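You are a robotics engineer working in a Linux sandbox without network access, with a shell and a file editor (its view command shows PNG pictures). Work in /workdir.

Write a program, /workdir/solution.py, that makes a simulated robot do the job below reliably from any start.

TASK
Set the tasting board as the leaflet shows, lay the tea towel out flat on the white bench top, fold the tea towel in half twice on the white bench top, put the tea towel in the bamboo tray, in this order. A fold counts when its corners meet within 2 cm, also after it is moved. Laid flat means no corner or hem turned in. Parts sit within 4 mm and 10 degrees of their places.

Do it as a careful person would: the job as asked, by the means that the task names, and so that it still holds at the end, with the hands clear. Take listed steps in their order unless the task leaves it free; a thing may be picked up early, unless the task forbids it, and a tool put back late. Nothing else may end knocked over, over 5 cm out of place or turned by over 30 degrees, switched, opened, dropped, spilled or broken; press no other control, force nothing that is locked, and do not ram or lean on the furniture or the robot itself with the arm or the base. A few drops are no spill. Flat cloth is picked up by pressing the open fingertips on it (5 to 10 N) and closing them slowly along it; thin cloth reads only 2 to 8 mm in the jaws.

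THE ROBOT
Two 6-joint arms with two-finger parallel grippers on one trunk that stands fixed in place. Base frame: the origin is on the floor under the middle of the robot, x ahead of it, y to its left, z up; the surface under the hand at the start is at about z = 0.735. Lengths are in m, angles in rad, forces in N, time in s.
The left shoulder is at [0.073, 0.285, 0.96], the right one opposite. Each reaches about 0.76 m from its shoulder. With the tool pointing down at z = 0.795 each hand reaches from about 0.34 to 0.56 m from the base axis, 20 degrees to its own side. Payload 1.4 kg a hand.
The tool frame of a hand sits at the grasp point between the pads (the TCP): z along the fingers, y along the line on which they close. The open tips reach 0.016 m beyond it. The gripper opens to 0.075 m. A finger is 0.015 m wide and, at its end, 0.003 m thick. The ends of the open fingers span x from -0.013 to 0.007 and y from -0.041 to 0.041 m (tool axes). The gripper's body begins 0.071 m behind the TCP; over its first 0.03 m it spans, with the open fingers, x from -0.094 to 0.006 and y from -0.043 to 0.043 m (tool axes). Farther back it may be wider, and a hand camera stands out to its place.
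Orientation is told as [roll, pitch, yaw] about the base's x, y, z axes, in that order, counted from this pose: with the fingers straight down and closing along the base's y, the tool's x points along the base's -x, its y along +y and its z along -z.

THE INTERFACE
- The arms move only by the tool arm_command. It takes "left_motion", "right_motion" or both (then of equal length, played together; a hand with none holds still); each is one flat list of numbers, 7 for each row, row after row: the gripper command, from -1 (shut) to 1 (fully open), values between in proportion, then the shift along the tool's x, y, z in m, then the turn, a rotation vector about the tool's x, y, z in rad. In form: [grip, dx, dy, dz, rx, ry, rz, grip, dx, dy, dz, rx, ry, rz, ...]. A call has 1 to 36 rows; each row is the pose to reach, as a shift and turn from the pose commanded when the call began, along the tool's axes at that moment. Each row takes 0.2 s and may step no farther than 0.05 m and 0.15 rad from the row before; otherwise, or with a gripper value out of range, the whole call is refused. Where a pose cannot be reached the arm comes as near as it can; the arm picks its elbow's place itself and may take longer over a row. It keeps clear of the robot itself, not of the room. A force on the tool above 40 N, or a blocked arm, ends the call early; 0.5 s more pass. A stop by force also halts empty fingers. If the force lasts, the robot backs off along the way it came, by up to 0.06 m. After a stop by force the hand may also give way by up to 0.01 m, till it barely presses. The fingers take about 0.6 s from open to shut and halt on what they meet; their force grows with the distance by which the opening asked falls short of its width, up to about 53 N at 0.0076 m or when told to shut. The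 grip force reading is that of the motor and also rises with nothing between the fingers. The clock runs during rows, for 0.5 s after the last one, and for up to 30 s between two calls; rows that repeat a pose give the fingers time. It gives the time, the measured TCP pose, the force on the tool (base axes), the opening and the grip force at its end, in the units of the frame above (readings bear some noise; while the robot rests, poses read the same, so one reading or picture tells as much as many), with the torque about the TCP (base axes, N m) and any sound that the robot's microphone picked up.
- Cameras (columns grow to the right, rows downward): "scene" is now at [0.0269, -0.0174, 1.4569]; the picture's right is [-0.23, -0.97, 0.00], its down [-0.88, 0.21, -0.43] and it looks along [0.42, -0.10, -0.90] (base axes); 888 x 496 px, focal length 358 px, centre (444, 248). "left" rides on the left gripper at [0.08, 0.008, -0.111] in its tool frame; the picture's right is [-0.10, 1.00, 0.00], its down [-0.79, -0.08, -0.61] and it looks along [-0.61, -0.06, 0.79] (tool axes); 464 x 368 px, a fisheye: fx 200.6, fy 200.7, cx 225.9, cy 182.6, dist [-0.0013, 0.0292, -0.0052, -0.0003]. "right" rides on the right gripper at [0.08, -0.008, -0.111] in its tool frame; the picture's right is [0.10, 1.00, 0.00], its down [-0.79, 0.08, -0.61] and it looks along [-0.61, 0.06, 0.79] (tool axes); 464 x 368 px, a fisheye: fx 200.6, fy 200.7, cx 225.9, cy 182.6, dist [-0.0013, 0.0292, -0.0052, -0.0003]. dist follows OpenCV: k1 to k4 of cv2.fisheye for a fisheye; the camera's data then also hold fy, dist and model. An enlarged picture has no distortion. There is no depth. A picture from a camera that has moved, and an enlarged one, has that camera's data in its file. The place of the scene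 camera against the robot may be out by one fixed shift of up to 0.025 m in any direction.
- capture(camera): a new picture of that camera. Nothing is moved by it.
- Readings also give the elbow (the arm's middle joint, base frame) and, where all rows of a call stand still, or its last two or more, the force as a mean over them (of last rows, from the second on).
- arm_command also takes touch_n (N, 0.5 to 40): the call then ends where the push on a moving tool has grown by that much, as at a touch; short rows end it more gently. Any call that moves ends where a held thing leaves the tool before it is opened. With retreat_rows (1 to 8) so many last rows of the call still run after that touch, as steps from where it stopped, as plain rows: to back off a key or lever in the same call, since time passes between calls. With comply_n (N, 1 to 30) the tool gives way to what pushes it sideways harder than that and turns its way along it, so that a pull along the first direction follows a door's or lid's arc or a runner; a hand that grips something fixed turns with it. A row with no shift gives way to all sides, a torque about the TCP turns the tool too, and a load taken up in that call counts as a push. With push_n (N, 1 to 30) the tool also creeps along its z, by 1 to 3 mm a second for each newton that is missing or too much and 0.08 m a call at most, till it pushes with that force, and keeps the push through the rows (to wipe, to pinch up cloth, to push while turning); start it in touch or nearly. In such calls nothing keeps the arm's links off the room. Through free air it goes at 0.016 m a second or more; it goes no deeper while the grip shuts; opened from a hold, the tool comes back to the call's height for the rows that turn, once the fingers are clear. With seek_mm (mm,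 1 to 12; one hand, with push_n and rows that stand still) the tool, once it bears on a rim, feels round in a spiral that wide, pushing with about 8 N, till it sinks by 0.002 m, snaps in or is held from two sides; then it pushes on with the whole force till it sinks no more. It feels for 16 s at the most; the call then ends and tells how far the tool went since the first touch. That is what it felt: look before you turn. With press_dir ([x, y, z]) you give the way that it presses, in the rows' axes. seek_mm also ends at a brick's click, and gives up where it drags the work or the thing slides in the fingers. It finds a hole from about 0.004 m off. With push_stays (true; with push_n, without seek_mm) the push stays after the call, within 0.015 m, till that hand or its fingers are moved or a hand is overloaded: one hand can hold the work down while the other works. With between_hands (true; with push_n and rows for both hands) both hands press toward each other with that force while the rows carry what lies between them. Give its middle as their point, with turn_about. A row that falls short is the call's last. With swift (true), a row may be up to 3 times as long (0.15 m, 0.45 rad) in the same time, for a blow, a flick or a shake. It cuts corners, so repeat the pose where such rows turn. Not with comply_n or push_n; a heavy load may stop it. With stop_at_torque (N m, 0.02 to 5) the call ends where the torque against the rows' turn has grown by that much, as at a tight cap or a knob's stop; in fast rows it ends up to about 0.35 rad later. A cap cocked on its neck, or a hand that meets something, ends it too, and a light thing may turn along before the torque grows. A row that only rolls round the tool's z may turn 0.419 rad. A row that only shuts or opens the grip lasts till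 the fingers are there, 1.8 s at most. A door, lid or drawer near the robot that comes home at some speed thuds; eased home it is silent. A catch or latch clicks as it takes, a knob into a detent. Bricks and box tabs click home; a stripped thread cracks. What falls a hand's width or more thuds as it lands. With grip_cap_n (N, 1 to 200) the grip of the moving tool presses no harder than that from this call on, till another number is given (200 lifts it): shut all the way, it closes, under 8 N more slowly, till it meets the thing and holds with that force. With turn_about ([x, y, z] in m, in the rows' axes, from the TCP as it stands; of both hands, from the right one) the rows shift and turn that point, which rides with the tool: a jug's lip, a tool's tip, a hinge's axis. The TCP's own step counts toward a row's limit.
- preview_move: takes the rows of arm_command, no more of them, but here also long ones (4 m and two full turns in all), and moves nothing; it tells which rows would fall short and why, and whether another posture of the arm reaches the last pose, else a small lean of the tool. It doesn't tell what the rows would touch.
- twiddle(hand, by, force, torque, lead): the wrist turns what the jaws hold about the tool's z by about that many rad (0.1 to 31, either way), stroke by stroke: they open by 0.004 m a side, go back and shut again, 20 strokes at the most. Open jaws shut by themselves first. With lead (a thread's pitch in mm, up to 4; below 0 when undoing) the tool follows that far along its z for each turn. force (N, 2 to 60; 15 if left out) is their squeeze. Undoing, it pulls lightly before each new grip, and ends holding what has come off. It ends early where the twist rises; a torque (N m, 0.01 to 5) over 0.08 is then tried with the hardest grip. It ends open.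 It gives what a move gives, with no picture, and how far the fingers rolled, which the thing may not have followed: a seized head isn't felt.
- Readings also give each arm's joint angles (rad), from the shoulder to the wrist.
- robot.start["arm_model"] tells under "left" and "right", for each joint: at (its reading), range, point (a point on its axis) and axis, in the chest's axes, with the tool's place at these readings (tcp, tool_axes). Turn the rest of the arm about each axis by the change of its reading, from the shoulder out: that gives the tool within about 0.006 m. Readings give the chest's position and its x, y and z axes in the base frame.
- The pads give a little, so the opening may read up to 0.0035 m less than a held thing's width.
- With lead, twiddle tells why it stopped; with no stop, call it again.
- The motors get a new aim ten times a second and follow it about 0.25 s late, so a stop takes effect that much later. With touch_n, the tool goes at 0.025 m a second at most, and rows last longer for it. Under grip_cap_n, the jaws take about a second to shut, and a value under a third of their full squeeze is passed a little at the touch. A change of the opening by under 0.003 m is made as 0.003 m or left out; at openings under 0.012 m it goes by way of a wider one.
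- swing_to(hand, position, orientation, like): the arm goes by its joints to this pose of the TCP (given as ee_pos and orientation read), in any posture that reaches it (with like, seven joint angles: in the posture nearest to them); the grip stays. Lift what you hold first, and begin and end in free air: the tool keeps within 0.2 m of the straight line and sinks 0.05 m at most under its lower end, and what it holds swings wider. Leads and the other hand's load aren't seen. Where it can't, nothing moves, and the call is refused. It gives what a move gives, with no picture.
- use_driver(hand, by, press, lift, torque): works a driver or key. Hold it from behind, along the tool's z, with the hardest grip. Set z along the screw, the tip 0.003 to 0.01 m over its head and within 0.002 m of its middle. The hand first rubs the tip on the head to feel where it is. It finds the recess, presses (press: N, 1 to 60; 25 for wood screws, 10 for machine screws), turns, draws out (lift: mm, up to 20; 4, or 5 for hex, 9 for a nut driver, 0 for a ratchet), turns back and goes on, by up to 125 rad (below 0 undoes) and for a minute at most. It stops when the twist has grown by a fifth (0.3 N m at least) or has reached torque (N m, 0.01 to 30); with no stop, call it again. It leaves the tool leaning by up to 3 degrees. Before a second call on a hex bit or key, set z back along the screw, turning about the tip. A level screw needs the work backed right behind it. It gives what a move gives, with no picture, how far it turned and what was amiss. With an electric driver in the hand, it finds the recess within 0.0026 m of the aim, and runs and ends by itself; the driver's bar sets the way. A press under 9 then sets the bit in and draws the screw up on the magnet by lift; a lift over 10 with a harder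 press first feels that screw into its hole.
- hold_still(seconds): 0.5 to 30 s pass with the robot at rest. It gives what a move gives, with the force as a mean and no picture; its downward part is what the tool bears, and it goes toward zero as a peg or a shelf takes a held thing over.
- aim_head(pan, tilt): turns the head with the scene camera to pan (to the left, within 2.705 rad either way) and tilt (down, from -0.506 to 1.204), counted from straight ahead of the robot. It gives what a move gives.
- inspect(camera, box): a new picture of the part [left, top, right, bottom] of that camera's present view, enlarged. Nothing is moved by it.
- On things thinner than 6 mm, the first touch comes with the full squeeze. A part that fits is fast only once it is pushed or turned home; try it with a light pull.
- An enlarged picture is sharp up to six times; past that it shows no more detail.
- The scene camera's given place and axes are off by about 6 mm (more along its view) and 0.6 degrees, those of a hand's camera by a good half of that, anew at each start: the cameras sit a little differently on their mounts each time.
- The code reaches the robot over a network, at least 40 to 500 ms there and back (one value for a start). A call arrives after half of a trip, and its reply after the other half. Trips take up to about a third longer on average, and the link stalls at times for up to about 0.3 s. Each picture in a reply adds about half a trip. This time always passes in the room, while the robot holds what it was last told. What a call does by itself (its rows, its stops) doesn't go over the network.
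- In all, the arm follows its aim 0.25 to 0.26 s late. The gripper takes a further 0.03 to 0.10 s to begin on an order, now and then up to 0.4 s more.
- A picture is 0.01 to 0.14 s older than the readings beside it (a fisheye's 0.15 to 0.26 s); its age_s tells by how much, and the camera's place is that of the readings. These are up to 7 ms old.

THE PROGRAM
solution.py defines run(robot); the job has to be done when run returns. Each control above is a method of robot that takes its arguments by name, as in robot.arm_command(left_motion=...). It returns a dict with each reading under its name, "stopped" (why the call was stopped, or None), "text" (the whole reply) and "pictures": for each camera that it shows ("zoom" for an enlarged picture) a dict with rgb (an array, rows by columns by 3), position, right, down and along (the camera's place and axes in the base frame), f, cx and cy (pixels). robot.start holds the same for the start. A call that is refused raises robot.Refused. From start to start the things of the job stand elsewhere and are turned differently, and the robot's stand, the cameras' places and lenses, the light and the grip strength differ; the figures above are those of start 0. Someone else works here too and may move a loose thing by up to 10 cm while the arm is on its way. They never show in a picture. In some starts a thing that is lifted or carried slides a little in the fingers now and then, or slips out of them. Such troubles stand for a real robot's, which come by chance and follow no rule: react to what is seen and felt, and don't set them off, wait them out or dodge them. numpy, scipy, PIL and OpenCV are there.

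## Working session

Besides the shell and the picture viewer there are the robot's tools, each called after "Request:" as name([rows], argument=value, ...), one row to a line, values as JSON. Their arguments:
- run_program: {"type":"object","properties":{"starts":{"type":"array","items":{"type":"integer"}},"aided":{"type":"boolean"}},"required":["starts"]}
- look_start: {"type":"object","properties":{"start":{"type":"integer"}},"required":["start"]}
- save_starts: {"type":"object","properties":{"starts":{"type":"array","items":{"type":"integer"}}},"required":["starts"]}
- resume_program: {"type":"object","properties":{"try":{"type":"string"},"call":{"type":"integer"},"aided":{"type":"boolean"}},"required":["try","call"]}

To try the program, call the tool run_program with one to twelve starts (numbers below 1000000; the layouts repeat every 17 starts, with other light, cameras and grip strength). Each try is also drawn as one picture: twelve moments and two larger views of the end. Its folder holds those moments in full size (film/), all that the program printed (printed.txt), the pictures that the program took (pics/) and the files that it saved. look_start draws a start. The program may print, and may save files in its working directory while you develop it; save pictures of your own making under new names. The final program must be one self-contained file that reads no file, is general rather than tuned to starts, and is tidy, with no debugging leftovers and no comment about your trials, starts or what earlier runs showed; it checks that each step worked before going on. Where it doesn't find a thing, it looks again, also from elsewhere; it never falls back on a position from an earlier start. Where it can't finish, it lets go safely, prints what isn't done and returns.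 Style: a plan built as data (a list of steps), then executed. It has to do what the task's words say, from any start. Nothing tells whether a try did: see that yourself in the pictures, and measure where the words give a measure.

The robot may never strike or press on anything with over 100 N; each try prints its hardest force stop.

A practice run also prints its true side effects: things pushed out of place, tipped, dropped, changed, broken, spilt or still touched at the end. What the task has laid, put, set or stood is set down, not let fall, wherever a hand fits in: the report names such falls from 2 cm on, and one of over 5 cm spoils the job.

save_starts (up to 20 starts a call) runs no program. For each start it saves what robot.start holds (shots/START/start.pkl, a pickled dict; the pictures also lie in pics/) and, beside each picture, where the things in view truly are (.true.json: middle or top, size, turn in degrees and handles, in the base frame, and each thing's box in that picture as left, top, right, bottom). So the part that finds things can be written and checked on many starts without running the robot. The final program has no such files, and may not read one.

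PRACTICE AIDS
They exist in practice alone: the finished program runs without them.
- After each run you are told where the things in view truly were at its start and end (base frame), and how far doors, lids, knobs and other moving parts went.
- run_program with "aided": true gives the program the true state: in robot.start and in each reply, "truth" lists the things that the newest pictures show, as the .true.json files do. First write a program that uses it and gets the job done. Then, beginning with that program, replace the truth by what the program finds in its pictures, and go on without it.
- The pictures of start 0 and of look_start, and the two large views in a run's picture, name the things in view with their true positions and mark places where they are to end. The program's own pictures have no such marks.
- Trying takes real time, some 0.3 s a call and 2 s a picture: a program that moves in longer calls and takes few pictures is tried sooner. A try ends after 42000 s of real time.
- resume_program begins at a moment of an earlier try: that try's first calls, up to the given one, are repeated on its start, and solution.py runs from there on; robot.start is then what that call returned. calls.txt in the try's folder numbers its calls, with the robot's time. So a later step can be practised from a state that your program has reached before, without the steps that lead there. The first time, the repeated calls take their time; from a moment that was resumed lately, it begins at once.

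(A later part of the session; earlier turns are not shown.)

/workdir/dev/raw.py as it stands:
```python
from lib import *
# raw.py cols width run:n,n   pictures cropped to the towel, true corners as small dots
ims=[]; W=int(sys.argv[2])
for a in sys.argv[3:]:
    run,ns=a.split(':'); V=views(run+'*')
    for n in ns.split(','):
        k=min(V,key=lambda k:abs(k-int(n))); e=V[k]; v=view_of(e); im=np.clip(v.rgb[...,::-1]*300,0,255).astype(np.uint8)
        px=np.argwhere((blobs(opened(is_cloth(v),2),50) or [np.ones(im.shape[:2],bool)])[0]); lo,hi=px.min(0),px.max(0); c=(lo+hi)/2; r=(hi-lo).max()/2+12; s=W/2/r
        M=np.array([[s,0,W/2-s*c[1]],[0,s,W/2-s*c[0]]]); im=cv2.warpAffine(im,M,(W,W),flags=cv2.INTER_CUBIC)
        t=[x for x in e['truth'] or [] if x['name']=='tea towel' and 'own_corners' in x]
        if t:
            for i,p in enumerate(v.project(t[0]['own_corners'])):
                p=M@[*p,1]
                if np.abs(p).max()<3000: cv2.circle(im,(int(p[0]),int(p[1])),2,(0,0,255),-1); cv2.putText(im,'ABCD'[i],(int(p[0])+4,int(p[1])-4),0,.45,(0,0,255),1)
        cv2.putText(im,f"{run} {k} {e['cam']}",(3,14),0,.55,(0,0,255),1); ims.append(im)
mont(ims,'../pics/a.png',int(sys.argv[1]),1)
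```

```bash
cd /workdir; awk '/STEP put the towel in the tray/{f=1} f{print} /STEP lay the towel/{if(f)exit}' runs/081_start276/dbg.txt | cut -c1-260 | head -70; for s in 275 277 278 284 286; do grep "TRUE down \[\|TRUE round\|STEP put the towel" runs/081_start$s/dbg.txt | cut -c1-100; done
```

```text
1137 1507.8 STEP put the towel in the tray
1139 1507.8 survey [ 0.512 -0.309  0.751] -102.6706 ['teapot', 'lid', 'cup 1', 'cup 2', 'cup 3']
1140 1507.8 TRUE look 0.28 0.758 [[503, -35, 738], [487, -45, 740], [488, -43, 739], [492, -35, 738]]
1140 1507.8 FOLDED 2 [0.151 0.15  0.166 0.155] [0.163 0.154 0.163 0.154] [0.004 0.005 0.005 0.021] 0.2775
1144 1516.2 cloth seen left [ 1.615 -7.159  4.468] [-0.    -0.     0.477] 0.6795
1147 1519.1 cloth seen left [1.283 0.738 0.441] [ 0.    -0.     0.493] 0.6732
1149 1522.5 TRUE down [-1.452  0.695 -0.357] [-5.8, -0.4, 7.0] 0.28 0.758 [[503, -35, 738], [487, -45, 740], [488, -43, 739], [492, -35, 738]] ('l', [434, 111, 746], 29.8)
1150 1523.3 TRUE round [-2.752 -1.105  1.7  ] [5.1, 1.1, -1.2] 0.28 0.758 [[503, -35, 738], [487, -45, 740], [488, -43, 739], [492, -35, 738]] ('l', [433, 109, 749], 30.2)
1151 1524.6 TRUE round [ -2.852 -18.805   1.5  ] [0.4, 0.4, -0.7] 0.27 0.758 [[503, -37, 738], [487, -47, 740], [487, -45, 739], [492, -37, 738]] ('l', [433, 92, 748], 30.2)
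1152 1526.2 TRUE round [ -1.352 -45.906   5.1  ] [-2.2, 0.9, -0.2] 0.27 0.758 [[503, -63, 738], [487, -73, 740], [488, -72, 739], [492, -64, 738]] ('l', [434, 65, 752], 30.2)
1154 1527.3 view 0
1156 1530.1 TRUE shut 0.27 0.758 [[503, -69, 738], [487, -79, 740], [487, -77, 739], [492, -70, 738]] ('l', [438, 73, 742], 0.0)
1156 1530.1  
1156 1530.1 PRINT put the towel in the tray: the fingers didn't get round the folded towel
1158 1532.3 TRUE opened 0.27 0.758 [[503, -69, 738], [487, -79, 740], [487, -77, 739], [492, -70, 738]] ('l', [438, 66, 750], 35.7)
1164 1541.3 survey [ 0.512 -0.309  0.751] -102.6723 ['teapot', 'lid', 'cup 1', 'cup 2', 'cup 3']
1165 1541.3 TRUE look 0.27 0.758 [[503, -69, 738], [487, -79, 740], [487, -77, 739], [492, -70, 738]]
1165 1541.3 FOLDED 2 [0.151 0.149 0.166 0.155] [0.163 0.154 0.163 0.154] [0.004 0.005 0.004 0.021] 0.2766
1169 1549.4 cloth seen left [-0.022  1.558  0.041] [-0.   -0.    0.47] 0.6603
1172 1552.3 cloth seen left [0.568 0.003 0.504] [-0.   -0.    0.58] 0.6601
1174 1555.8 TRUE down [-1.732  1.344 -0.245] [-1.1, 1.1, 7.6] 0.27 0.758 [[503, -69, 738], [487, -79, 740], [487, -77, 739], [492, -70, 738]] ('l', [439, 79, 747], 30.7)
1175 1556.6 TRUE round [-1.732 -1.356  1.8  ] [-3.9, 0.9, 1.1] 0.27 0.758 [[503, -69, 738], [487, -79, 740], [487, -77, 739], [492, -70, 738]] ('l', [439, 76, 749], 31.0)
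1176 1557.9 TRUE round [ -1.232 -13.256   1.2  ] [-0.7, 4.0, 4.6] 0.27 0.758 [[503, -69, 738], [487, -79, 740], [487, -77, 739], [492, -70, 738]] ('l', [440, 65, 748], 31.0)
1177 1559.7 TRUE round [ -3.132 -45.356   1.1  ] [-4.8, 2.3, 1.9] 0.27 0.758 [[502, -94, 738], [486, -104, 740], [487, -102, 739], [492, -94, 738]] ('l', [438, 32, 748], 31.0)
1179 1560.9 view 0
1181 1563.7 TRUE shut 0.27 0.759 [[500, -97, 737], [486, -109, 740], [486, -107, 739], [491, -99, 738]] ('l', [441, 41, 740], 0.0)
1181 1563.7  
1181 1563.7 PRINT put the towel in the tray: the fingers didn't get round the folded towel
1183 1565.9 TRUE opened 0.27 0.759 [[500, -96, 737], [485, -108, 740], [486, -106, 739], [491, -99, 738]] ('l', [442, 32, 752], 35.7)
1189 1575.6 survey [ 0.512 -0.309  0.751] -102.6672 ['teapot', 'lid', 'cup 1', 'cup 2', 'cup 3']
1190 1575.6 TRUE look 0.27 0.759 [[500, -96, 737], [485, -108, 740], [486, -106, 739], [491, -99, 738]]
1190 1575.6 FOLDED 2 [0.151 0.148 0.163 0.156] [0.162 0.155 0.162 0.155] [0.004 0.003 0.003 0.02 ] 0.2758
1194 1583.9 cloth seen left [0.29  7.63  2.221] [-0.     0.     0.603] 0.7076
1197 1586.8 cloth seen left [ 0.877 -0.295 -1.682] [-0.     0.     0.409] 0.6784
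1199 1590.3 TRUE down [-0.711  1.447 -1.44 ] [-4.4, 1.5, 7.6] 0.27 0.759 [[500, -96, 737], [485, -108, 740], [486, -106, 739], [491, -99, 738]] ('l', [439, 51, 745], 30.7)
1200 1591.0 TRUE round [-1.111 -1.453  0.8  ] [-5.8, 1.6, 2.5] 0.27 0.759 [[500, -96, 737], [485, -108, 740], [486, -106, 739], [491, -99, 738]] ('l', [439, 48, 748], 31.0)
1201 1592.4 TRUE round [  1.389 -18.053   1.   ] [-3.3, 2.1, 2.7] 0.27 0.759 [[500, -96, 737], [485, -108, 740], [486, -106, 739], [491, -99, 738]] ('l', [441, 31, 748], 31.0)
1202 1594.0 TRUE round [ -2.111 -45.353   1.1  ] [-2.9, 1.2, 2.4] 0.27 0.759 [[499, -115, 738], [484, -126, 741], [485, -124, 739], [490, -117, 738]] ('l', [438, 4, 748], 31.0)
1204 1595.0 view 0
1206 1597.6 TRUE shut 0.28 0.759 [[499, -117, 738], [485, -128, 740], [486, -127, 739], [490, -119, 738]] ('l', [438, 14, 737], 0.0)
1206 1597.6  
1206 1597.6 PRINT put the towel in the tray: the fingers didn't get round the folded towel
1208 1599.8 TRUE opened 0.28 0.759 [[499, -117, 738], [485, -128, 741], [486, -127, 739], [490, -119, 738]] ('l', [438, 4, 750], 35.6)
1214 1609.5 survey [ 0.512 -0.309  0.751] -102.6712 ['teapot', 'lid', 'cup 1', 'cup 2', 'cup 3']
1215 1609.5 TRUE look 0.28 0.759 [[499, -117, 738], [485, -128, 741], [486, -127, 739], [490, -119, 738]]
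1215 1609.5 FOLDED 2 [0.152 0.147 0.164 0.155] [0.163 0.154 0.163 0.154] [0.004 0.003 0.003 0.02 ] 0.2757
1219 1618.0 cloth seen left [-1.465 -2.8    0.886] [-0.     0.     0.172] 0.7134
1222 1620.9 cloth seen left [ 1.646  2.506 -0.095] [-0.     0.     0.421] 0.6933
1224 1624.2 TRUE down [ 2.813  0.515 -0.991] [-1.3, 1.2, 5.9] 0.28 0.759 [[499, -117, 738], [485, -128, 741], [486, -127, 739], [490, -119, 738]] ('l', [439, 28, 746], 30.7)
1225 1625.0 TRUE round [-0.387 -0.885  1.8  ] [5.4, 0.5, -1.9] 0.28 0.759 [[499, -117, 738], [485, -128, 741], [486, -127, 739], [490, -119, 738]] ('l', [436, 27, 749], 31.0)
1226 1626.4 TRUE round [ -0.787 -20.485   3.1  ] [-4.1, 2.3, 2.3] 0.28 0.759 [[499, -117, 738], [485, -128, 741], [486, -127, 739], [490, -119, 738]] ('l', [436, 7, 750], 31.0)
1227 1627.9 TRUE round [ -3.087 -44.985   3.1  ] [-2.7, 0.8, 2.1] 0.27 0.759 [[500, -132, 738], [486, -144, 741], [487, -142, 739], [491, -134, 738]] ('l', [434, -17, 750], 31.0)
1229 1629.0 view 0
1231 1631.8 TRUE shut 0.28 0.759 [[501, -133, 738], [487, -146, 740], [487, -144, 739], [492, -136, 738]] ('l', [434, -7, 740], 0.0)
1231 1631.8  
1231 1631.8 PRINT put the towel in the tray: the fingers didn't get round the folded towel
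1233 1633.5 TRUE opened 0.27 0.759 [[500, -132, 737], [486, -145, 740], [487, -143, 739], [492, -135, 738]] ('l', [435, -15, 752], 35.7)
1236 1637.2 PRINT put_in_ FAILED 0.27 [12 17 19] n1236 t2946
1236 1637.2 STEP lay the towel out flat
1130 1496.5 STEP put the towel in the tray
1142 1512.1 TRUE down [ 1.711  3.362 -1.834] [-7.5, -0.6, 7.8] 0.25 0.762 [[562, 20, 736], [567, 34,
1143 1513.0 TRUE round [-0.489  0.562  1.8  ] [8.0, 1.5, -3.1] 0.25 0.762 [[562, 20, 736], [567, 34,
1144 1514.4 TRUE round [ -1.589 -20.138   2.3  ] [3.3, 0.8, -1.9] 0.25 0.761 [[562, 20, 736], [567, 
1145 1516.0 TRUE round [  1.611 -45.338   4.7  ] [-1.8, 1.2, 0.5] 0.25 0.762 [[562, 0, 736], [567, 1
 884 1026.0 STEP put the towel in the tray
 896 1040.5 TRUE down [ 0.176  0.652 -1.859] [1.3, 1.5, 5.8] 0.26 0.764 [[418, 68, 736], [408, 63, 7
 897 1041.2 TRUE round [-1.124 -0.048  2.7  ] [-0.9, 0.0, 0.0] 0.26 0.764 [[418, 68, 736], [408, 63,
 898 1042.6 TRUE round [ -4.924 -18.548   2.   ] [3.1, 0.7, -0.8] 0.26 0.764 [[418, 68, 736], [408, 
 899 1044.2 TRUE round [ -6.424 -41.148   1.9  ] [2.5, 0.5, -0.7] 0.25 0.764 [[415, 55, 736], [405, 
1836 2422.2 STEP put the towel in the tray
1848 2436.8 TRUE down [-0.633 -1.091 -1.305] [0.7, 2.1, 5.2] 0.26 0.756 [[286, 82, 736], [291, 76, 7
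1849 2437.6 TRUE round [-2.333 -0.191  2.6  ] [0.8, 0.4, -2.8] 0.26 0.756 [[286, 82, 736], [291, 76,
1850 2438.9 TRUE round [ -4.333 -17.891   1.4  ] [-0.8, 0.2, 0.6] 0.26 0.756 [[286, 82, 736], [291, 
1851 2440.5 TRUE round [ -1.533 -39.891   1.8  ] [4.1, 3.0, -1.3] 0.25 0.757 [[285, 69, 736], [290, 
2086 2958.4 STEP put the towel in the tray
2098 2974.8 TRUE down [ 2.187  0.806 -1.442] [-2.1, -0.2, 6.0] 0.27 0.749 [[511, -90, 736], [507, -9
2099 2975.6 TRUE round [ 1.387 -1.194  2.1  ] [3.5, -0.5, -2.1] 0.27 0.749 [[511, -90, 736], [507, -
2100 2977.0 TRUE round [  2.887 -18.394   4.6  ] [-4.4, 2.1, 1.9] 0.27 0.75 [[511, -90, 736], [507, 
2101 2978.6 TRUE round [  1.387 -43.794   3.2  ] [-2.3, 2.0, 2.9] 0.26 0.75 [[511, -109, 736], [507,
1263 1903.2 STEP put the towel in the tray
1275 1921.3 TRUE down [-6.395  2.811  2.842] [-1.7, 2.3, 9.8] 0.27 0.761 [[419, -92, 736], [410, -98
1276 1922.5 TRUE round [-3.395  1.211  1.6  ] [-1.6, 1.0, -0.5] 0.27 0.761 [[419, -92, 736], [410, -
1277 1924.0 TRUE round [ -2.095 -19.189   4.5  ] [-0.7, 0.5, -0.4] 0.27 0.761 [[419, -92, 736], [410
1278 1925.7 TRUE round [ -5.395 -44.389   4.1  ] [-3.1, 2.4, 2.8] 0.26 0.761 [[419, -107, 736], [411
1860 2937.4 STEP put the towel in the tray
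1872 2955.5 TRUE down [-3.571  1.458  1.168] [-1.2, 1.0, 7.0] 0.26 0.757 [[439, -88, 738], [430, -90
1873 2956.4 TRUE round [-5.67  -0.542  2.1  ] [3.0, 0.7, -0.7] 0.26 0.757 [[439, -88, 738], [430, -9
1874 2957.9 TRUE round [ -2.47  -21.142   3.1  ] [-2.7, 2.2, 1.8] 0.26 0.756 [[440, -89, 738], [430,
1875 2959.5 TRUE round [ -3.071 -45.342   2.6  ] [0.5, 1.3, -0.6] 0.26 0.756 [[441, -111, 738], [431
1589 2520.7 STEP put the towel in the tray
1601 2539.5 TRUE down [-9.716  1.428  1.799] [-6.3, 2.1, 10.2] 0.26 0.752 [[476, -57, 738], [481, -5
1602 2540.7 TRUE round [-7.116 -1.672  1.5  ] [-0.1, 1.4, -0.6] 0.26 0.752 [[476, -57, 738], [481, -
1603 2542.3 TRUE round [ -6.716 -19.972   1.3  ] [0.7, 0.1, -0.7] 0.26 0.752 [[477, -64, 738], [482,
1604 2544.2 TRUE round [ -2.716 -45.772   3.4  ] [-3.9, 0.5, 0.9] 0.26 0.752 [[478, -90, 738], [483,
```

```bash
cd /workdir/dev; python3 raw.py 4 420 081_start276:1140,1154,1179,1204 081_start277:1864,901 081_start284:1244 081_start275:1147 >/dev/null; grep -n -B6 "doesn't show the board" ../runs/081_start278/dbg.txt | cut -c1-170 | head -50;  grep -n -B4 "doesn't show the board" ../runs/081_start283/dbg.txt | cut -c1-170 | head -20; grep -c "doesn't show the board" ../runs/072_*/dbg.txt | tr '\n' ' '
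```

```text
141- 205  185.8 slab seen [ 1.296 -1.426 -0.956] [-0.306  0.141  0.244] 0.8146
142- 205  185.8 seat False [ 3.176 -5.09  49.422] 0.6653 -0.485
143- 209  189.9 shares 1.0 1.0
144- 209  189.9 held [0.431 1.742 0.045] [0.081 0.073 0.001]
145- 209  189.9 slab seen [-1.399 -8.826  2.759] [-0.19   0.839 -0.601] 0.3962
146- 209  189.9  
147: 209  189.9 PRINT put the cup 1 in its place: the hand's camera doesn't show the board or the tray clearly
--
168- 258  240.1 slab seen [ 0.01  -1.378 -0.013] [-0.045  0.299 -0.115] 0.7521
169- 258  240.1 seat False [ 0.59   1.097 25.216] 0.679 0.0926
170- 262  243.8 shares 0.9867 1.0
171- 262  243.8 held [ 0.633 -0.286 -0.036] [0.096 0.125 0.002]
172- 262  243.8 slab seen [ -1.886 -11.687   1.249] [-0.479  0.575 -0.688] 0.3793
173- 262  243.8  
174: 262  243.8 PRINT put the cup 1 in its place: the hand's camera doesn't show the board or the tray clearly
--
203- 318  300.0 slab seen [1.778 0.082 1.463] [ 0.075 -0.366  0.079] 0.802
204- 318  300.0 seat False [2.731 0.803 9.259] 0.1071 0.0387
205- 322  303.3 shares 1.0 1.0
206- 322  303.3 held [1.027 0.996 0.331] [0.006 0.172 0.004]
207- 322  303.3 slab seen [ -2.519 -14.023   2.783] [-0.505  2.186 -0.761] 0.4123
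208- 322  303.3  
209: 322  303.3 PRINT put the cup 1 in its place: the hand's camera doesn't show the board or the tray clearly
192- 277  278.6 shares 1.0 1.0
193- 277  278.6 held [-0.04  -0.084  0.058] [-0.016  0.037  0.008]
194- 277  278.6 slab seen [17.433 -1.084 -6.883] [ 0.204  1.276 29.383] 0.2542
195- 277  278.6  
196: 277  278.6 PRINT put the cup 3 in its place: the hand's camera doesn't show the board or the tray clearly
--
237- 343  351.7 shares 1.0 1.0
238- 343  351.7 held [0.147 0.212 0.1  ] [-0.042  0.053  0.023]
239- 343  351.7 slab seen [ 60.825 -11.957   1.114] [ 4.372 -5.766 26.067] 0.287
240- 343  351.7  
241: 343  351.7 PRINT put the cup 3 in its place: the hand's camera doesn't show the board or the tray clearly
../runs/072_start262/dbg.txt:0 ../runs/072_start263/dbg.txt:0 ../runs/072_start264/dbg.txt:0 ../runs/072_start265/dbg.txt:0 ../runs/072_start266/dbg.txt:0 ../runs/072_start267/dbg.txt:0 ../runs/072_start268/dbg.txt:0 ../runs/072_start269/dbg.txt:0 ../runs/072_start270/dbg.txt:0 ../runs/072_start271/dbg.txt:0 ../runs/072_start272/dbg.txt:0 ../runs/072_start273/dbg.txt:0 
```

View /workdir/pics/a.png

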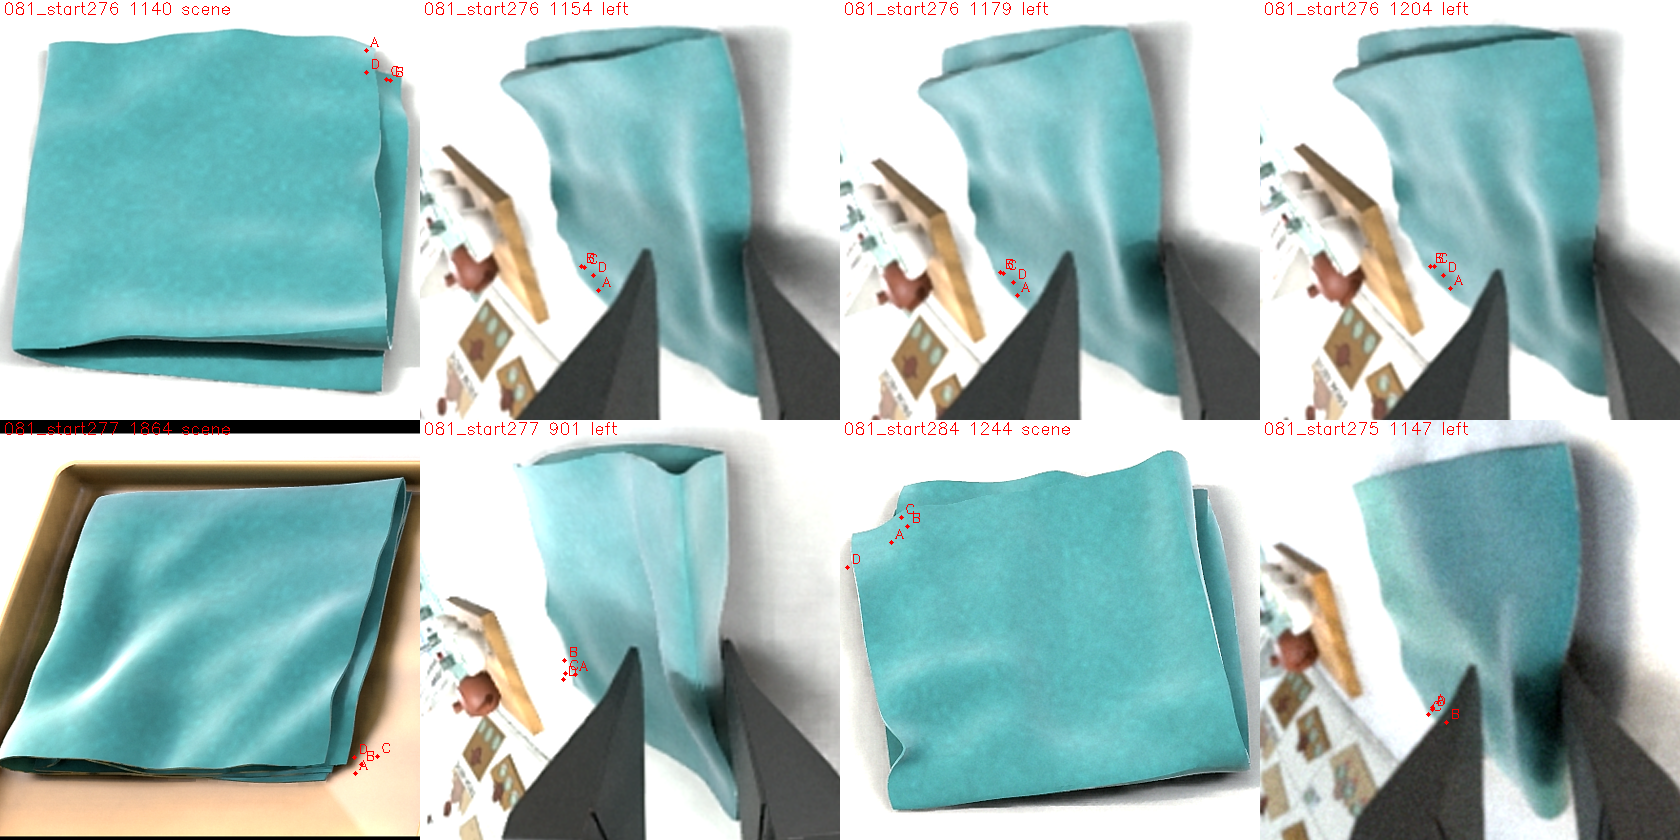

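```bash
cd /workdir/dev; python3 raw.py 4 420 081_start278:205,209,322 081_start283:277,343 081_start276:2303 081_start286:1570 081_start275:1111 >/dev/null; cat ../src/g_tea.py | sed -n 1,346p; for r in 073 074 076 077 080; do head -3 ../runs/${r}_start270/dbg.txt | cut -c1-200; tail -1 ../runs/${r}_start270/printed.txt; wc -l ../runs/${r}_start270/calls.txt; stat -c %y ../runs/${r}_start270/printed.txt; done; stat -c %y ../runs/072_start270/printed.txt
```

```text
# ---------------------------------------------------------------- setting the board

Grasp = namedtuple("Grasp", "ease hand lean take put")  # take, put: the tool's yaw at both ends
LEANS = (-0.3, -0.15, 0.0, 0.12, 0.25, 0.38, 0.5, 0.62)
YAWS = np.radians(np.arange(0, 360, 10))
PART_GRIP = 20.0


def holding(kind, place, yaw, lean):
    """The tool's pose when it holds a part that stands in this place."""
    R = tool_axes(yaw, lean)
    return Pose(place.p + UP * kind.held_at - R[:, 2] * (TIP - kind.sunk), R)


def open_for(kind, taking):
    return min(kind.width + (0.024 if taking else 0.012), FULL_OPENING)


def ease_table(job, hand, kind, place, taking, without=None):
    """How well a hand can hold a part in a place, for each lean and each yaw from the part's own."""
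    room, cloth = Room(job.blocks(without)), Room(b for b in job.cloth_blocks if norm(b.pose.p - place.p) < 0.12)
    balls = hand_balls(open_for(kind, taking))
    sight = np.array([[0.08 * share, 0, -0.111 * share, 0.0] for share in (0.25, 0.4, 0.55, 0.7)])
    cone, body = sight + np.outer([0.022, 0.018, 0.014, 0.009], [0, 0, 0, 1]), Room(ROBOT_BLOCKS)
    table = np.full((len(LEANS), len(YAWS)), -9.0)
    for (i, lean), (j, turn) in itertools.product(enumerate(LEANS), enumerate(YAWS)):
        askew = abs(math.sin(turn)) if kind is POT else 0.0
        tool = holding(kind, place, place.yaw + turn, lean)
        reach = min(job.rig.slack(hand, tool), job.rig.slack(hand, tool.shifted(0.045 * UP)) + 0.15) / 0.7
        if askew > 0.58 or reach < 0:
            continue
        clear = min(room.gap(tool, balls) / 0.013, room.gap(tool, sight) / 0.01 + 0.5,
                    body.gap(tool.shifted(0.05 * UP), cone) / 0.02 + 0.6)
        cost = 0.5 * lean ** 2 + 0.15 * max(lean, -4 * lean) + 0.3 * askew ** 2 + 0.03 * abs(wrap(place.yaw + turn - facing_out(hand, tool.p)))
        cost += 12 * min(max(0.006 - cloth.gap(tool, balls), 0), 0.03)
        cost += sum(0.3 for who, tried in job.failed
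                    if who == hand and norm(tried.p - tool.p) < 0.03 and norm(rotvec(tried.R.T @ tool.R)) < 0.3)
        if clear > 0.1:
            table[i, j] = min(reach, clear, 1.0) - cost
    return table


def best_grasp(hand, kind, start, takes, goal, puts):
    """The best way for one hand to move a part, from the ease tables at both ends."""
    pairs = np.minimum(takes[:, :, None], puts[:, None, :]) + 0.3 * (takes[:, :, None] + puts[:, None, :])
    if kind is POT:
        pairs = np.where(np.eye(len(YAWS), dtype=bool), pairs, -99.0)
    i, j, k = np.unravel_index(pairs.argmax(), pairs.shape)
    return Grasp(min(takes[i, j], puts[i, k]), hand, LEANS[i], start.yaw + YAWS[j], goal.yaw + YAWS[k])


def free_spots(job, kind, without=None):
    """Places on the bare bench with room for a part and the fingers."""
    room = Room(job.blocks(without) + job.cloth_blocks)
    grid = lifted(list(itertools.product(np.arange(0.24, 0.6, 0.04), np.arange(-0.6, 0.61, 0.04))), BENCH_Z)
    need = 0.075 if kind is POT else 0.055
    return [p for p, free in zip(grid, room.distance(grid)) if free > need and job.in_open(p, 0.06)]


def plan_move(job, part, goal):
    """A grasp that takes a part to its goal, or to a stop on the bench from where another grasp does; or None."""
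    kind = part.kind
    takes = {hand: ease_table(job, hand, kind, part.pose, True, part) for hand in SIDES}
    puts = {hand: ease_table(job, hand, kind, goal, False, part) for hand in SIDES}
    direct = max(best_grasp(hand, kind, part.pose, takes[hand], goal, puts[hand]) for hand in SIDES)
    best = (direct.ease + 0.15, direct, None)
    if direct.ease < 0.25:
        spots = sorted(free_spots(job, kind, part), key=lambda p: sum(
            min(abs(norm(p[:2] - shoulder(hand)[:2]) - 0.38) + 0.1 * (ease.max() < 0.3) * 9 for hand, ease in end.items())
            for end in (takes, puts)) + 0.1 * norm(p - part.pose.p))
        for spot, yaw in itertools.product(spots[:6], np.arange(8) * np.pi / 4 if kind is POT else [0.0]):
            stop = upright(spot, yaw)
            there = {hand: ease_table(job, hand, kind, stop, True, part) for hand in SIDES}
            first = max(best_grasp(hand, kind, part.pose, takes[hand], stop, there[hand]) for hand in SIDES)
            second = max(best_grasp(hand, kind, stop, there[hand], goal, puts[hand]) for hand in SIDES)
            best = max(best, (min(first.ease, second.ease), first, stop), key=lambda option: option[0])
    return best[1:] if best[1].ease > -2 else None


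def draw_board_in(job):
    """Sets the fingertips in an empty seat and draws the board a little toward the nearer shoulder, if there is room."""
    rig, hand = job.rig, min(SIDES, key=lambda each: norm(job.board.p - shoulder(each)))
    spot = min((job.board(seat.place.p) for seat in SEATS if seat.kind is CUP and seat.name not in job.placed),
               key=lambda p: norm(p - shoulder(hand)))
    yaw, others = facing_out(hand, spot), Room(block for part in job.loose for block in part_blocks(part))
    tool = max((tips_at(spot, tool_axes(yaw, lean)) for lean in LEANS), key=lambda pose: min(rig.slack(hand, pose), 0.6))
    pull = -0.045 * at(heading(yaw), 0)
    if rig.slack(hand, tool) < 0.1 or others.distance(border_of(slab_corners(job.board, BOARD_HALF)) + pull).min() < 0.02:
        return
    job.come_to({hand: drawn_in(rig, hand, tool.shifted(0.05 * UP))}, 0.012)
    if not job.sight_board(hand, job.hand_view(hand), job.on_board()):
        rig.move({hand: [tool.shifted(0.02 * UP), tool]}, pace=0.008, then_press=4.0)
        rig.move({hand: [rig.pose(hand).shifted(pull)]}, pace=0.006, press=4.0)
        lift_off(job, [hand])


def fit_in_hand_view(job, hand, view, kind, edges, guess, *slacks):
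    """A part's pose in an enlarged picture by a hand's camera; a later (shift, tilt) counts if it fits clearly better."""
    reach = (0.06 if kind is POT else 0.035) + 1.5 * slacks[-1][0]
    close = job.rig.zoom(hand, view, guess(UP * kind.height * 0.6) + reach * np.concatenate([np.eye(3), -np.eye(3)]))
    fits = [fit_part(edges, close, guess, shift, tilt, job.finger_mask(hand, close)) for shift, tilt in slacks]
    fit = max(enumerate(fits), key=lambda each: each[1].share - 0.1 * each[0])[1]
    dbg("shares", *[each.share for each in fits])
    if fit.share < 0.45:
        raise Trouble(f"the hand's camera doesn't show the {kind.name} clearly")
    if kind is POT:
        return spout_turn(close, fit.pose, np.arange(-0.6, 0.61, 0.1)), close
    return fit.pose, close


def sight_part(job, hand, part, far):
    """Sets a hand right by a standing part as its camera sees it."""
    view, kind, guess = job.hand_view(hand), part.kind, part.pose
    if far:
        if hand not in job.offsets:
            with contextlib.suppress(Trouble):
                job.sight_board(hand, view, job.on_board())
        lift = guess.p[2] - BENCH_Z
        view.pose = view.pose.shifted(-UP * lift)
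        spots = spots_of(kind, view, guess.p, 0.1)
        view.pose = view.pose.shifted(UP * lift)
        spot = min(spots, key=lambda s: norm(s - guess.p[:2]), default=guess.p[:2])
        if norm(spot - guess.p[:2]) < 0.045:
            guess = Pose(at(spot, guess.p[2]), guess.R)
    seen, close = fit_in_hand_view(job, hand, view, kind, kind.edges, guess, (0.01, 0.04) if far else (0.004, 0.015))
    dbg("part seen", (seen.p - part.pose.p) * 1e3, np.degrees(rotvec(seen.R @ part.pose.R.T)))
    if norm(seen.p[:2] - part.pose.p[:2]) > 0.04 or abs(wrap(seen.yaw - part.pose.yaw)) > 0.3:
        raise Trouble(f"the {kind.name} isn't where it was")
    job.rig.register(hand, [view, close], Pose(seen.p, turn_between(UP, seen.R[:, 2])), upright(part.pose.p))


def shut_on(job, hand, kind, pose):
    """Shuts the fingers on a part that stands between them in this pose."""
    rig = job.rig
    rig.grip([hand], kind.width + 0.005)
    rig.grip([hand], 0.0, grip_cap_n=PART_GRIP)
    rig.grip([hand], 0.0, rows=3)
    dbg("width", rig.width(hand), rig.state[hand + "_finger_force"])
    if abs(rig.width(hand) - kind.width) > 0.005:
        raise Trouble(f"the fingers missed the {kind.name}")
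    job.held[hand] = Part(kind, rig.pose(hand).inverse() @ pose)


def take(job, part, grasp):
    rig, hand, kind = job.rig, grasp.hand, part.kind
    tool = holding(kind, part.pose, grasp.take, grasp.lean)
    job.failed.append((hand, tool))
    job.come_to({hand: drawn_in(rig, hand, tool.shifted(UP * (0.06 if kind is POT else 0.05)))}, open_for(kind, True))
    sight_part(job, hand, part, True)
    above = tool.shifted(UP * (kind.height - kind.held_at + kind.sunk + 0.008))
    rig.move({hand: [drawn_in(rig, hand, above, 0.0)]}, pace=0.015)
    sight_part(job, hand, part, False)
    rig.move({hand: [above.toward(tool, 0.3), tool]}, pace=0.008)
    for _ in range(3):
        sight_part(job, hand, part, False)
        if norm(rig.pose(hand).p - tool.p) < 0.0022:
            break
        rig.settle(hand, tool)
    dbg("at grasp", tool.inverse()(rig.pose(hand).p) * 1e3)
    shut_on(job, hand, kind, part.pose if kind is POT else upright(part.pose.p, grasp.take))
    job.loose = [other for other in job.loose if other is not part]
    job.failed.pop()


def sight_held(job, hand, view, edges):
    """Finds how the part sits in the fingers; gives its pose in the room."""
    rig, (kind, held) = job.rig, job.held[hand]
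    if rig.width(hand) < kind.width - 0.008:
        raise Trouble(f"the {kind.name} has slipped out")
    seen, _ = fit_in_hand_view(job, hand, view, kind, edges, rig.pose(hand) @ held, (0.0015, 0.015), (0.006, 0.12))
    job.held[hand] = Part(kind, rig.pose(hand).inverse() @ seen)
    dbg("held", (job.held[hand].pose.p - held.p) * 1e3, np.degrees(rotvec(job.held[hand].pose.R @ held.R.T)))
    return seen


def tool_for(job, hand, place):
    """The tool's pose that has the held part in this place."""
    return place @ job.held[hand].pose.inverse()


def carry(job, hand, place):
    """Takes the held part low over the other things to a place."""
    rig, (kind, held) = job.rig, job.held[hand]
    body = np.concatenate([kind.body[::8], POT_LIMBS[:, :3]]) if kind is POT else kind.body[::8]
    balls = np.concatenate([hand_balls(kind.width), np.insert(held(body), 3, 0.002, axis=1)])
    tool = tool_for(job, hand, place)
    way = way_over(rig, hand, tool.at_height(max(tool.p[2], rig.pose(hand).p[2] + 0.015)), balls,
                   Room(job.blocks() + job.cloth_blocks))
    rig.move({hand: way[:1]}, pace=0.015)
    rig.move({hand: way[1:]})


def let_go(job, hand):
    rig, kind = job.rig, job.held.pop(hand).kind
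    rig.grip([hand], open_for(kind, False), rows=2)
    rig.move({hand: [drawn_in(rig, hand, rig.pose(hand).shifted(0.028 * UP), 0.0)]}, pace=0.012)


def stand_on_bench(job, hand, place):
    rig = job.rig
    carry(job, hand, place.shifted(0.02 * UP))
    with contextlib.suppress(Trouble):
        sight_held(job, hand, job.hand_view(hand), job.held[hand].kind.edges)
    rig.move({hand: [tool_for(job, hand, place.shifted(0.012 * UP))]}, pace=0.015)
    for depth in (0.006, 0.012, 0.018):
        tool = tool_for(job, hand, place.shifted(-depth * UP))
        rig.move({hand: [tool]}, pace=0.004)
        if rig.pose(hand).p[2] > tool.p[2] + 0.004:
            break
    let_go(job, hand)


def seat_pose(job, seat):
    """Where a part belongs now; the lid goes by the pot as it stands."""
    if seat.kind is LID:
        return job.board @ upright(at(job.placed["teapot"].p, seat.place.p[2]))
    return job.board @ seat.place


def misfit(seen, place):
    """A part's distance from its place, its height over it and its tilt."""
    return norm((seen.p - place.p)[:2]), seen.p[2] - place.p[2], math.acos(min(seen.R[2, 2], 1.0))


def yaw_for_seat(job, grasp, seat):
    """The best yaw of the tool for putting the held part in its seat."""
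    place = seat_pose(job, seat)
    eases = ease_table(job, grasp.hand, seat.kind, place, False)[LEANS.index(grasp.lean)]
    if seat.kind is POT:
        turn = tool_yaw(tool_for(job, grasp.hand, place)) - place.yaw
        eases = np.where(np.abs(wrap(YAWS - turn)) < YAWS[1], eases, -9)
    if eases.max() < -2:
        raise Trouble("the board has been moved out of this grasp's reach")
    return place.yaw + YAWS[eases.argmax()]


def set_in_seat(job, grasp, seat):
    """Lowers the held part into its seat by eye."""
    rig, hand, kind, yaw = job.rig, grasp.hand, seat.kind, grasp.put

    def goal(height):
        place = seat_pose(job, seat)
        return upright(place.p + height * UP, place.yaw if kind is POT else yaw)

    def tool_over(height):
        """The tool's pose for the part at this height, as upright as the arm can have it."""
        now = rig.pose(hand) @ job.held[hand].pose
        tools = [tool_for(job, hand, Pose(goal(height).p, now.toward(goal(height), share).R)) for share in (1, 0.5, 0)]
        return next((tool for tool in tools if rig.slack(hand, tool) > 0.02), tools[-1])

    carry(job, hand, goal(kind.drop + 0.02))
    sunk = False
    for attempt in range(16):
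        view = job.hand_view(hand)
        if not sunk or kind is CUP:
            sight_held(job, hand, view, kind.seated_edges if kind is LID else kind.edges)
        if job.sight_board(hand, view, job.on_board() + [Part(kind, rig.pose(hand) @ job.held[hand].pose)]):
            yaw = yaw_for_seat(job, grasp, seat)
            carry(job, hand, goal(kind.drop + 0.02))
            continue
        seen = rig.pose(hand) @ job.held[hand].pose
        off, height, tilt = misfit(seen, goal(0))
        dbg("seat", sunk, (seen.p - goal(0).p) * 1e3, np.degrees(tilt), np.degrees(wrap(seen.yaw - goal(0).yaw)))
        if height < 0.0026 and off < 0.003:
            return
        sunk = not sunk and height < kind.drop + 0.007 and off < kind.play * (1 + attempt / 16)
        if sunk:
            rig.settle(hand, rig.pose(hand).shifted(-(height + 0.002) * UP), sink=True)
        else:
            rig.settle(hand, tool_over(kind.drop + (0.004 if attempt else 0.006)))
    raise Trouble(f"the {kind.name} doesn't go into its place")


def leave_in_seat(job, grasp, seat):
    """Sets the held part in its seat and lets go; takes it again if it then doesn't sit right."""
    rig, hand, kind = job.rig, grasp.hand, seat.kind
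    for attempt in range(4):
        set_in_seat(job, grasp, seat)
        tool = rig.pose(hand)
        guess = tool @ job.held[hand].pose
        let_go(job, hand)
        view = job.hand_view(hand)
        job.sight_board(hand, view, job.on_board() + [Part(kind, guess)])
        seen, _ = fit_in_hand_view(job, hand, view, kind, kind.seated_edges, guess, (0.0015, 0.015), (0.005, 0.1))
        off, height, tilt = misfit(seen, job.board @ seat.place)
        turn = abs(wrap(seen.yaw - job.board.yaw)) if kind is POT else 0.0
        dbg("PLACED", seat.name, (job.board.inverse()(seen.p) - seat.place.p) * 1e3, np.degrees(tilt), np.degrees(turn))
        if off < 0.0033 + 0.0003 * attempt and height < 0.8 * kind.drop and tilt < 0.1 + 0.02 * attempt and turn < 0.12:
            job.placed[seat.name] = job.board.inverse() @ levelled(seen, (job.board @ seat.place).p[2])
            return
        tool = tool.shifted(at(seen(kind.held_at * UP) - guess(kind.held_at * UP), 0))
        rig.move({hand: [drawn_in(rig, hand, tool.shifted(0.02 * UP), 0.0), tool]}, pace=0.006)
        shut_on(job, hand, kind, seen)
    raise Trouble(f"the {kind.name} doesn't sit right")


def look_round(job, kind):
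    """Has the hands' cameras look for parts of a kind that the scene camera doesn't show."""
    for hand in sorted(SIDES, key=lambda each: norm(job.board.p - shoulder(each))):
        tune(job, hand)
        job.come_to({hand: Pose(shoulder(hand) + [0.29, 0, -0.03], TOOL_DOWN)}, FULL_OPENING)
        found = [part for part in job.loose_parts(hand, job.hand_view(hand)) if part.kind is kind]
        job.park()
        if found:
            job.loose += found
            return found
    raise Unseen(f"no loose {kind.name} is in view")


def place_part(job, seat):
    """Puts a loose part of the right kind in a seat and checks how it sits."""
    if seat.name in job.placed:
        return
    for _ in range(3):
        job.survey()
        goal = seat_pose(job, seat)
        parts = sorted((part for part in job.loose if part.kind is seat.kind), key=lambda p: norm(p.pose.p - goal.p))
        if not parts and seat in seats_filled(job.board_view, job.board, 2.0):
            job.placed[seat.name] = seat.place
            return
        parts = parts or look_round(job, seat.kind)
        part, move = next(((part, move) for part in parts for move in [plan_move(job, part, goal)] if move), (None, None))
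        if not move:
            if min(norm((goal.p - shoulder(hand))[:2]) for hand in SIDES) > 0.55:
                draw_board_in(job)
            raise Trouble(f"no hand can move the {seat.kind.name}")
        grasp, stop = move
        dbg("grasp", seat.name, *grasp, stop and stop.p)
        take(job, part, grasp)
        if stop is None:
            break
        stand_on_bench(job, grasp.hand, stop if seat.kind is POT else upright(stop.p, grasp.put))
    else:
        raise Trouble(f"the {seat.kind.name} can't be brought to its place")
    leave_in_seat(job, grasp, seat)


def check_board(job):
    """Takes the parts that have left their seats for loose again."""
    filled = set()
    for _ in range(3):
        job.survey()
        filled.update(seat.name for seat in seats_filled(job.board_view, job.board, 2.0))
        if filled >= set(job.placed):
            return
    job.placed = {name: place for name, place in job.placed.items() if name in filled}
  17  870.9 STOP  ('l', [0.203, 0.022, 0.858], [3.6, -5.1, -2.2]) ('r', [0.218, -0.097, 0.82], [2.5, 2.4, 2.0]) gap -0.006
  18  871.7 STOP  ('l', [0.191, 0.021, 0.853], [3.3, -3.9, -0.9]) ('r', [0.217, -0.097, 0.819], [0.8, 2.7, 0.7]) gap -0.007
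  18  871.7 PRINT stop 646 the right hand's way is out of reach
real 134 clock 878.7 calls 21
662 ../runs/073_start270/calls.txt
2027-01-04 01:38:35.462395958 +0000
  15  858.9 PRINT {'g': 20, 'lift': 6} gath 29,29,27,29 w18.9,19.2 z0.0 | eased 27,26,28,29 w18.9,18.9 z4.7 | shut 34,31,32,42 w3.8,4.8 z6.3 | t 1,5,11,-17 r -3,1,3,0 z 1,3,4,7 => 27
real 70 clock 858.9 calls 15
656 ../runs/074_start270/calls.txt
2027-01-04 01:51:36.680903448 +0000
  20  871.9 PRINT {'g': 16, 'lift': 4, 'open': 66} moved -1.3 | gath 31,31,24,25 w15.0,14.7 z-0.2 | eased 28,28,24,25 w14.7,14.7 z4.1 | shut 30,29,22,25 w3.5,2.9 z4.3 | t -8,-5,26,-13 r -1,2,-3,2 z 3,
real 145 clock 871.9 calls 20
661 ../runs/076_start270/calls.txt
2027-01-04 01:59:09.820746347 +0000
   8  844.8 PRINT 77 seq 0,1,0,-1 w70.7,15.0 z-0.1 | gath 30,30,27,29 w18.9,20.8 z-0.2 | eased 28,29,26,27 w18.9,18.2 z4.6 | shut 34,31,28,44 w3.8,2.9 z5.0
real 37 clock 844.8 calls 8
649 ../runs/077_start270/calls.txt
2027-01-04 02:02:24.943161075 +0000
  12  857.0 PRINT 80 moved -3.2 | gath 28,28,28,29 w19.2,19.2 z1.4 | eased 20,20,27,28 w18.9,19.5 z5.7 | shut 29,27,24,29 w3.5,2.9 z6.9
real 64 clock 857.0 calls 12
653 ../runs/080_start270/calls.txt
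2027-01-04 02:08:28.396116396 +0000
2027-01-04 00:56:48.836630680 +0000
```

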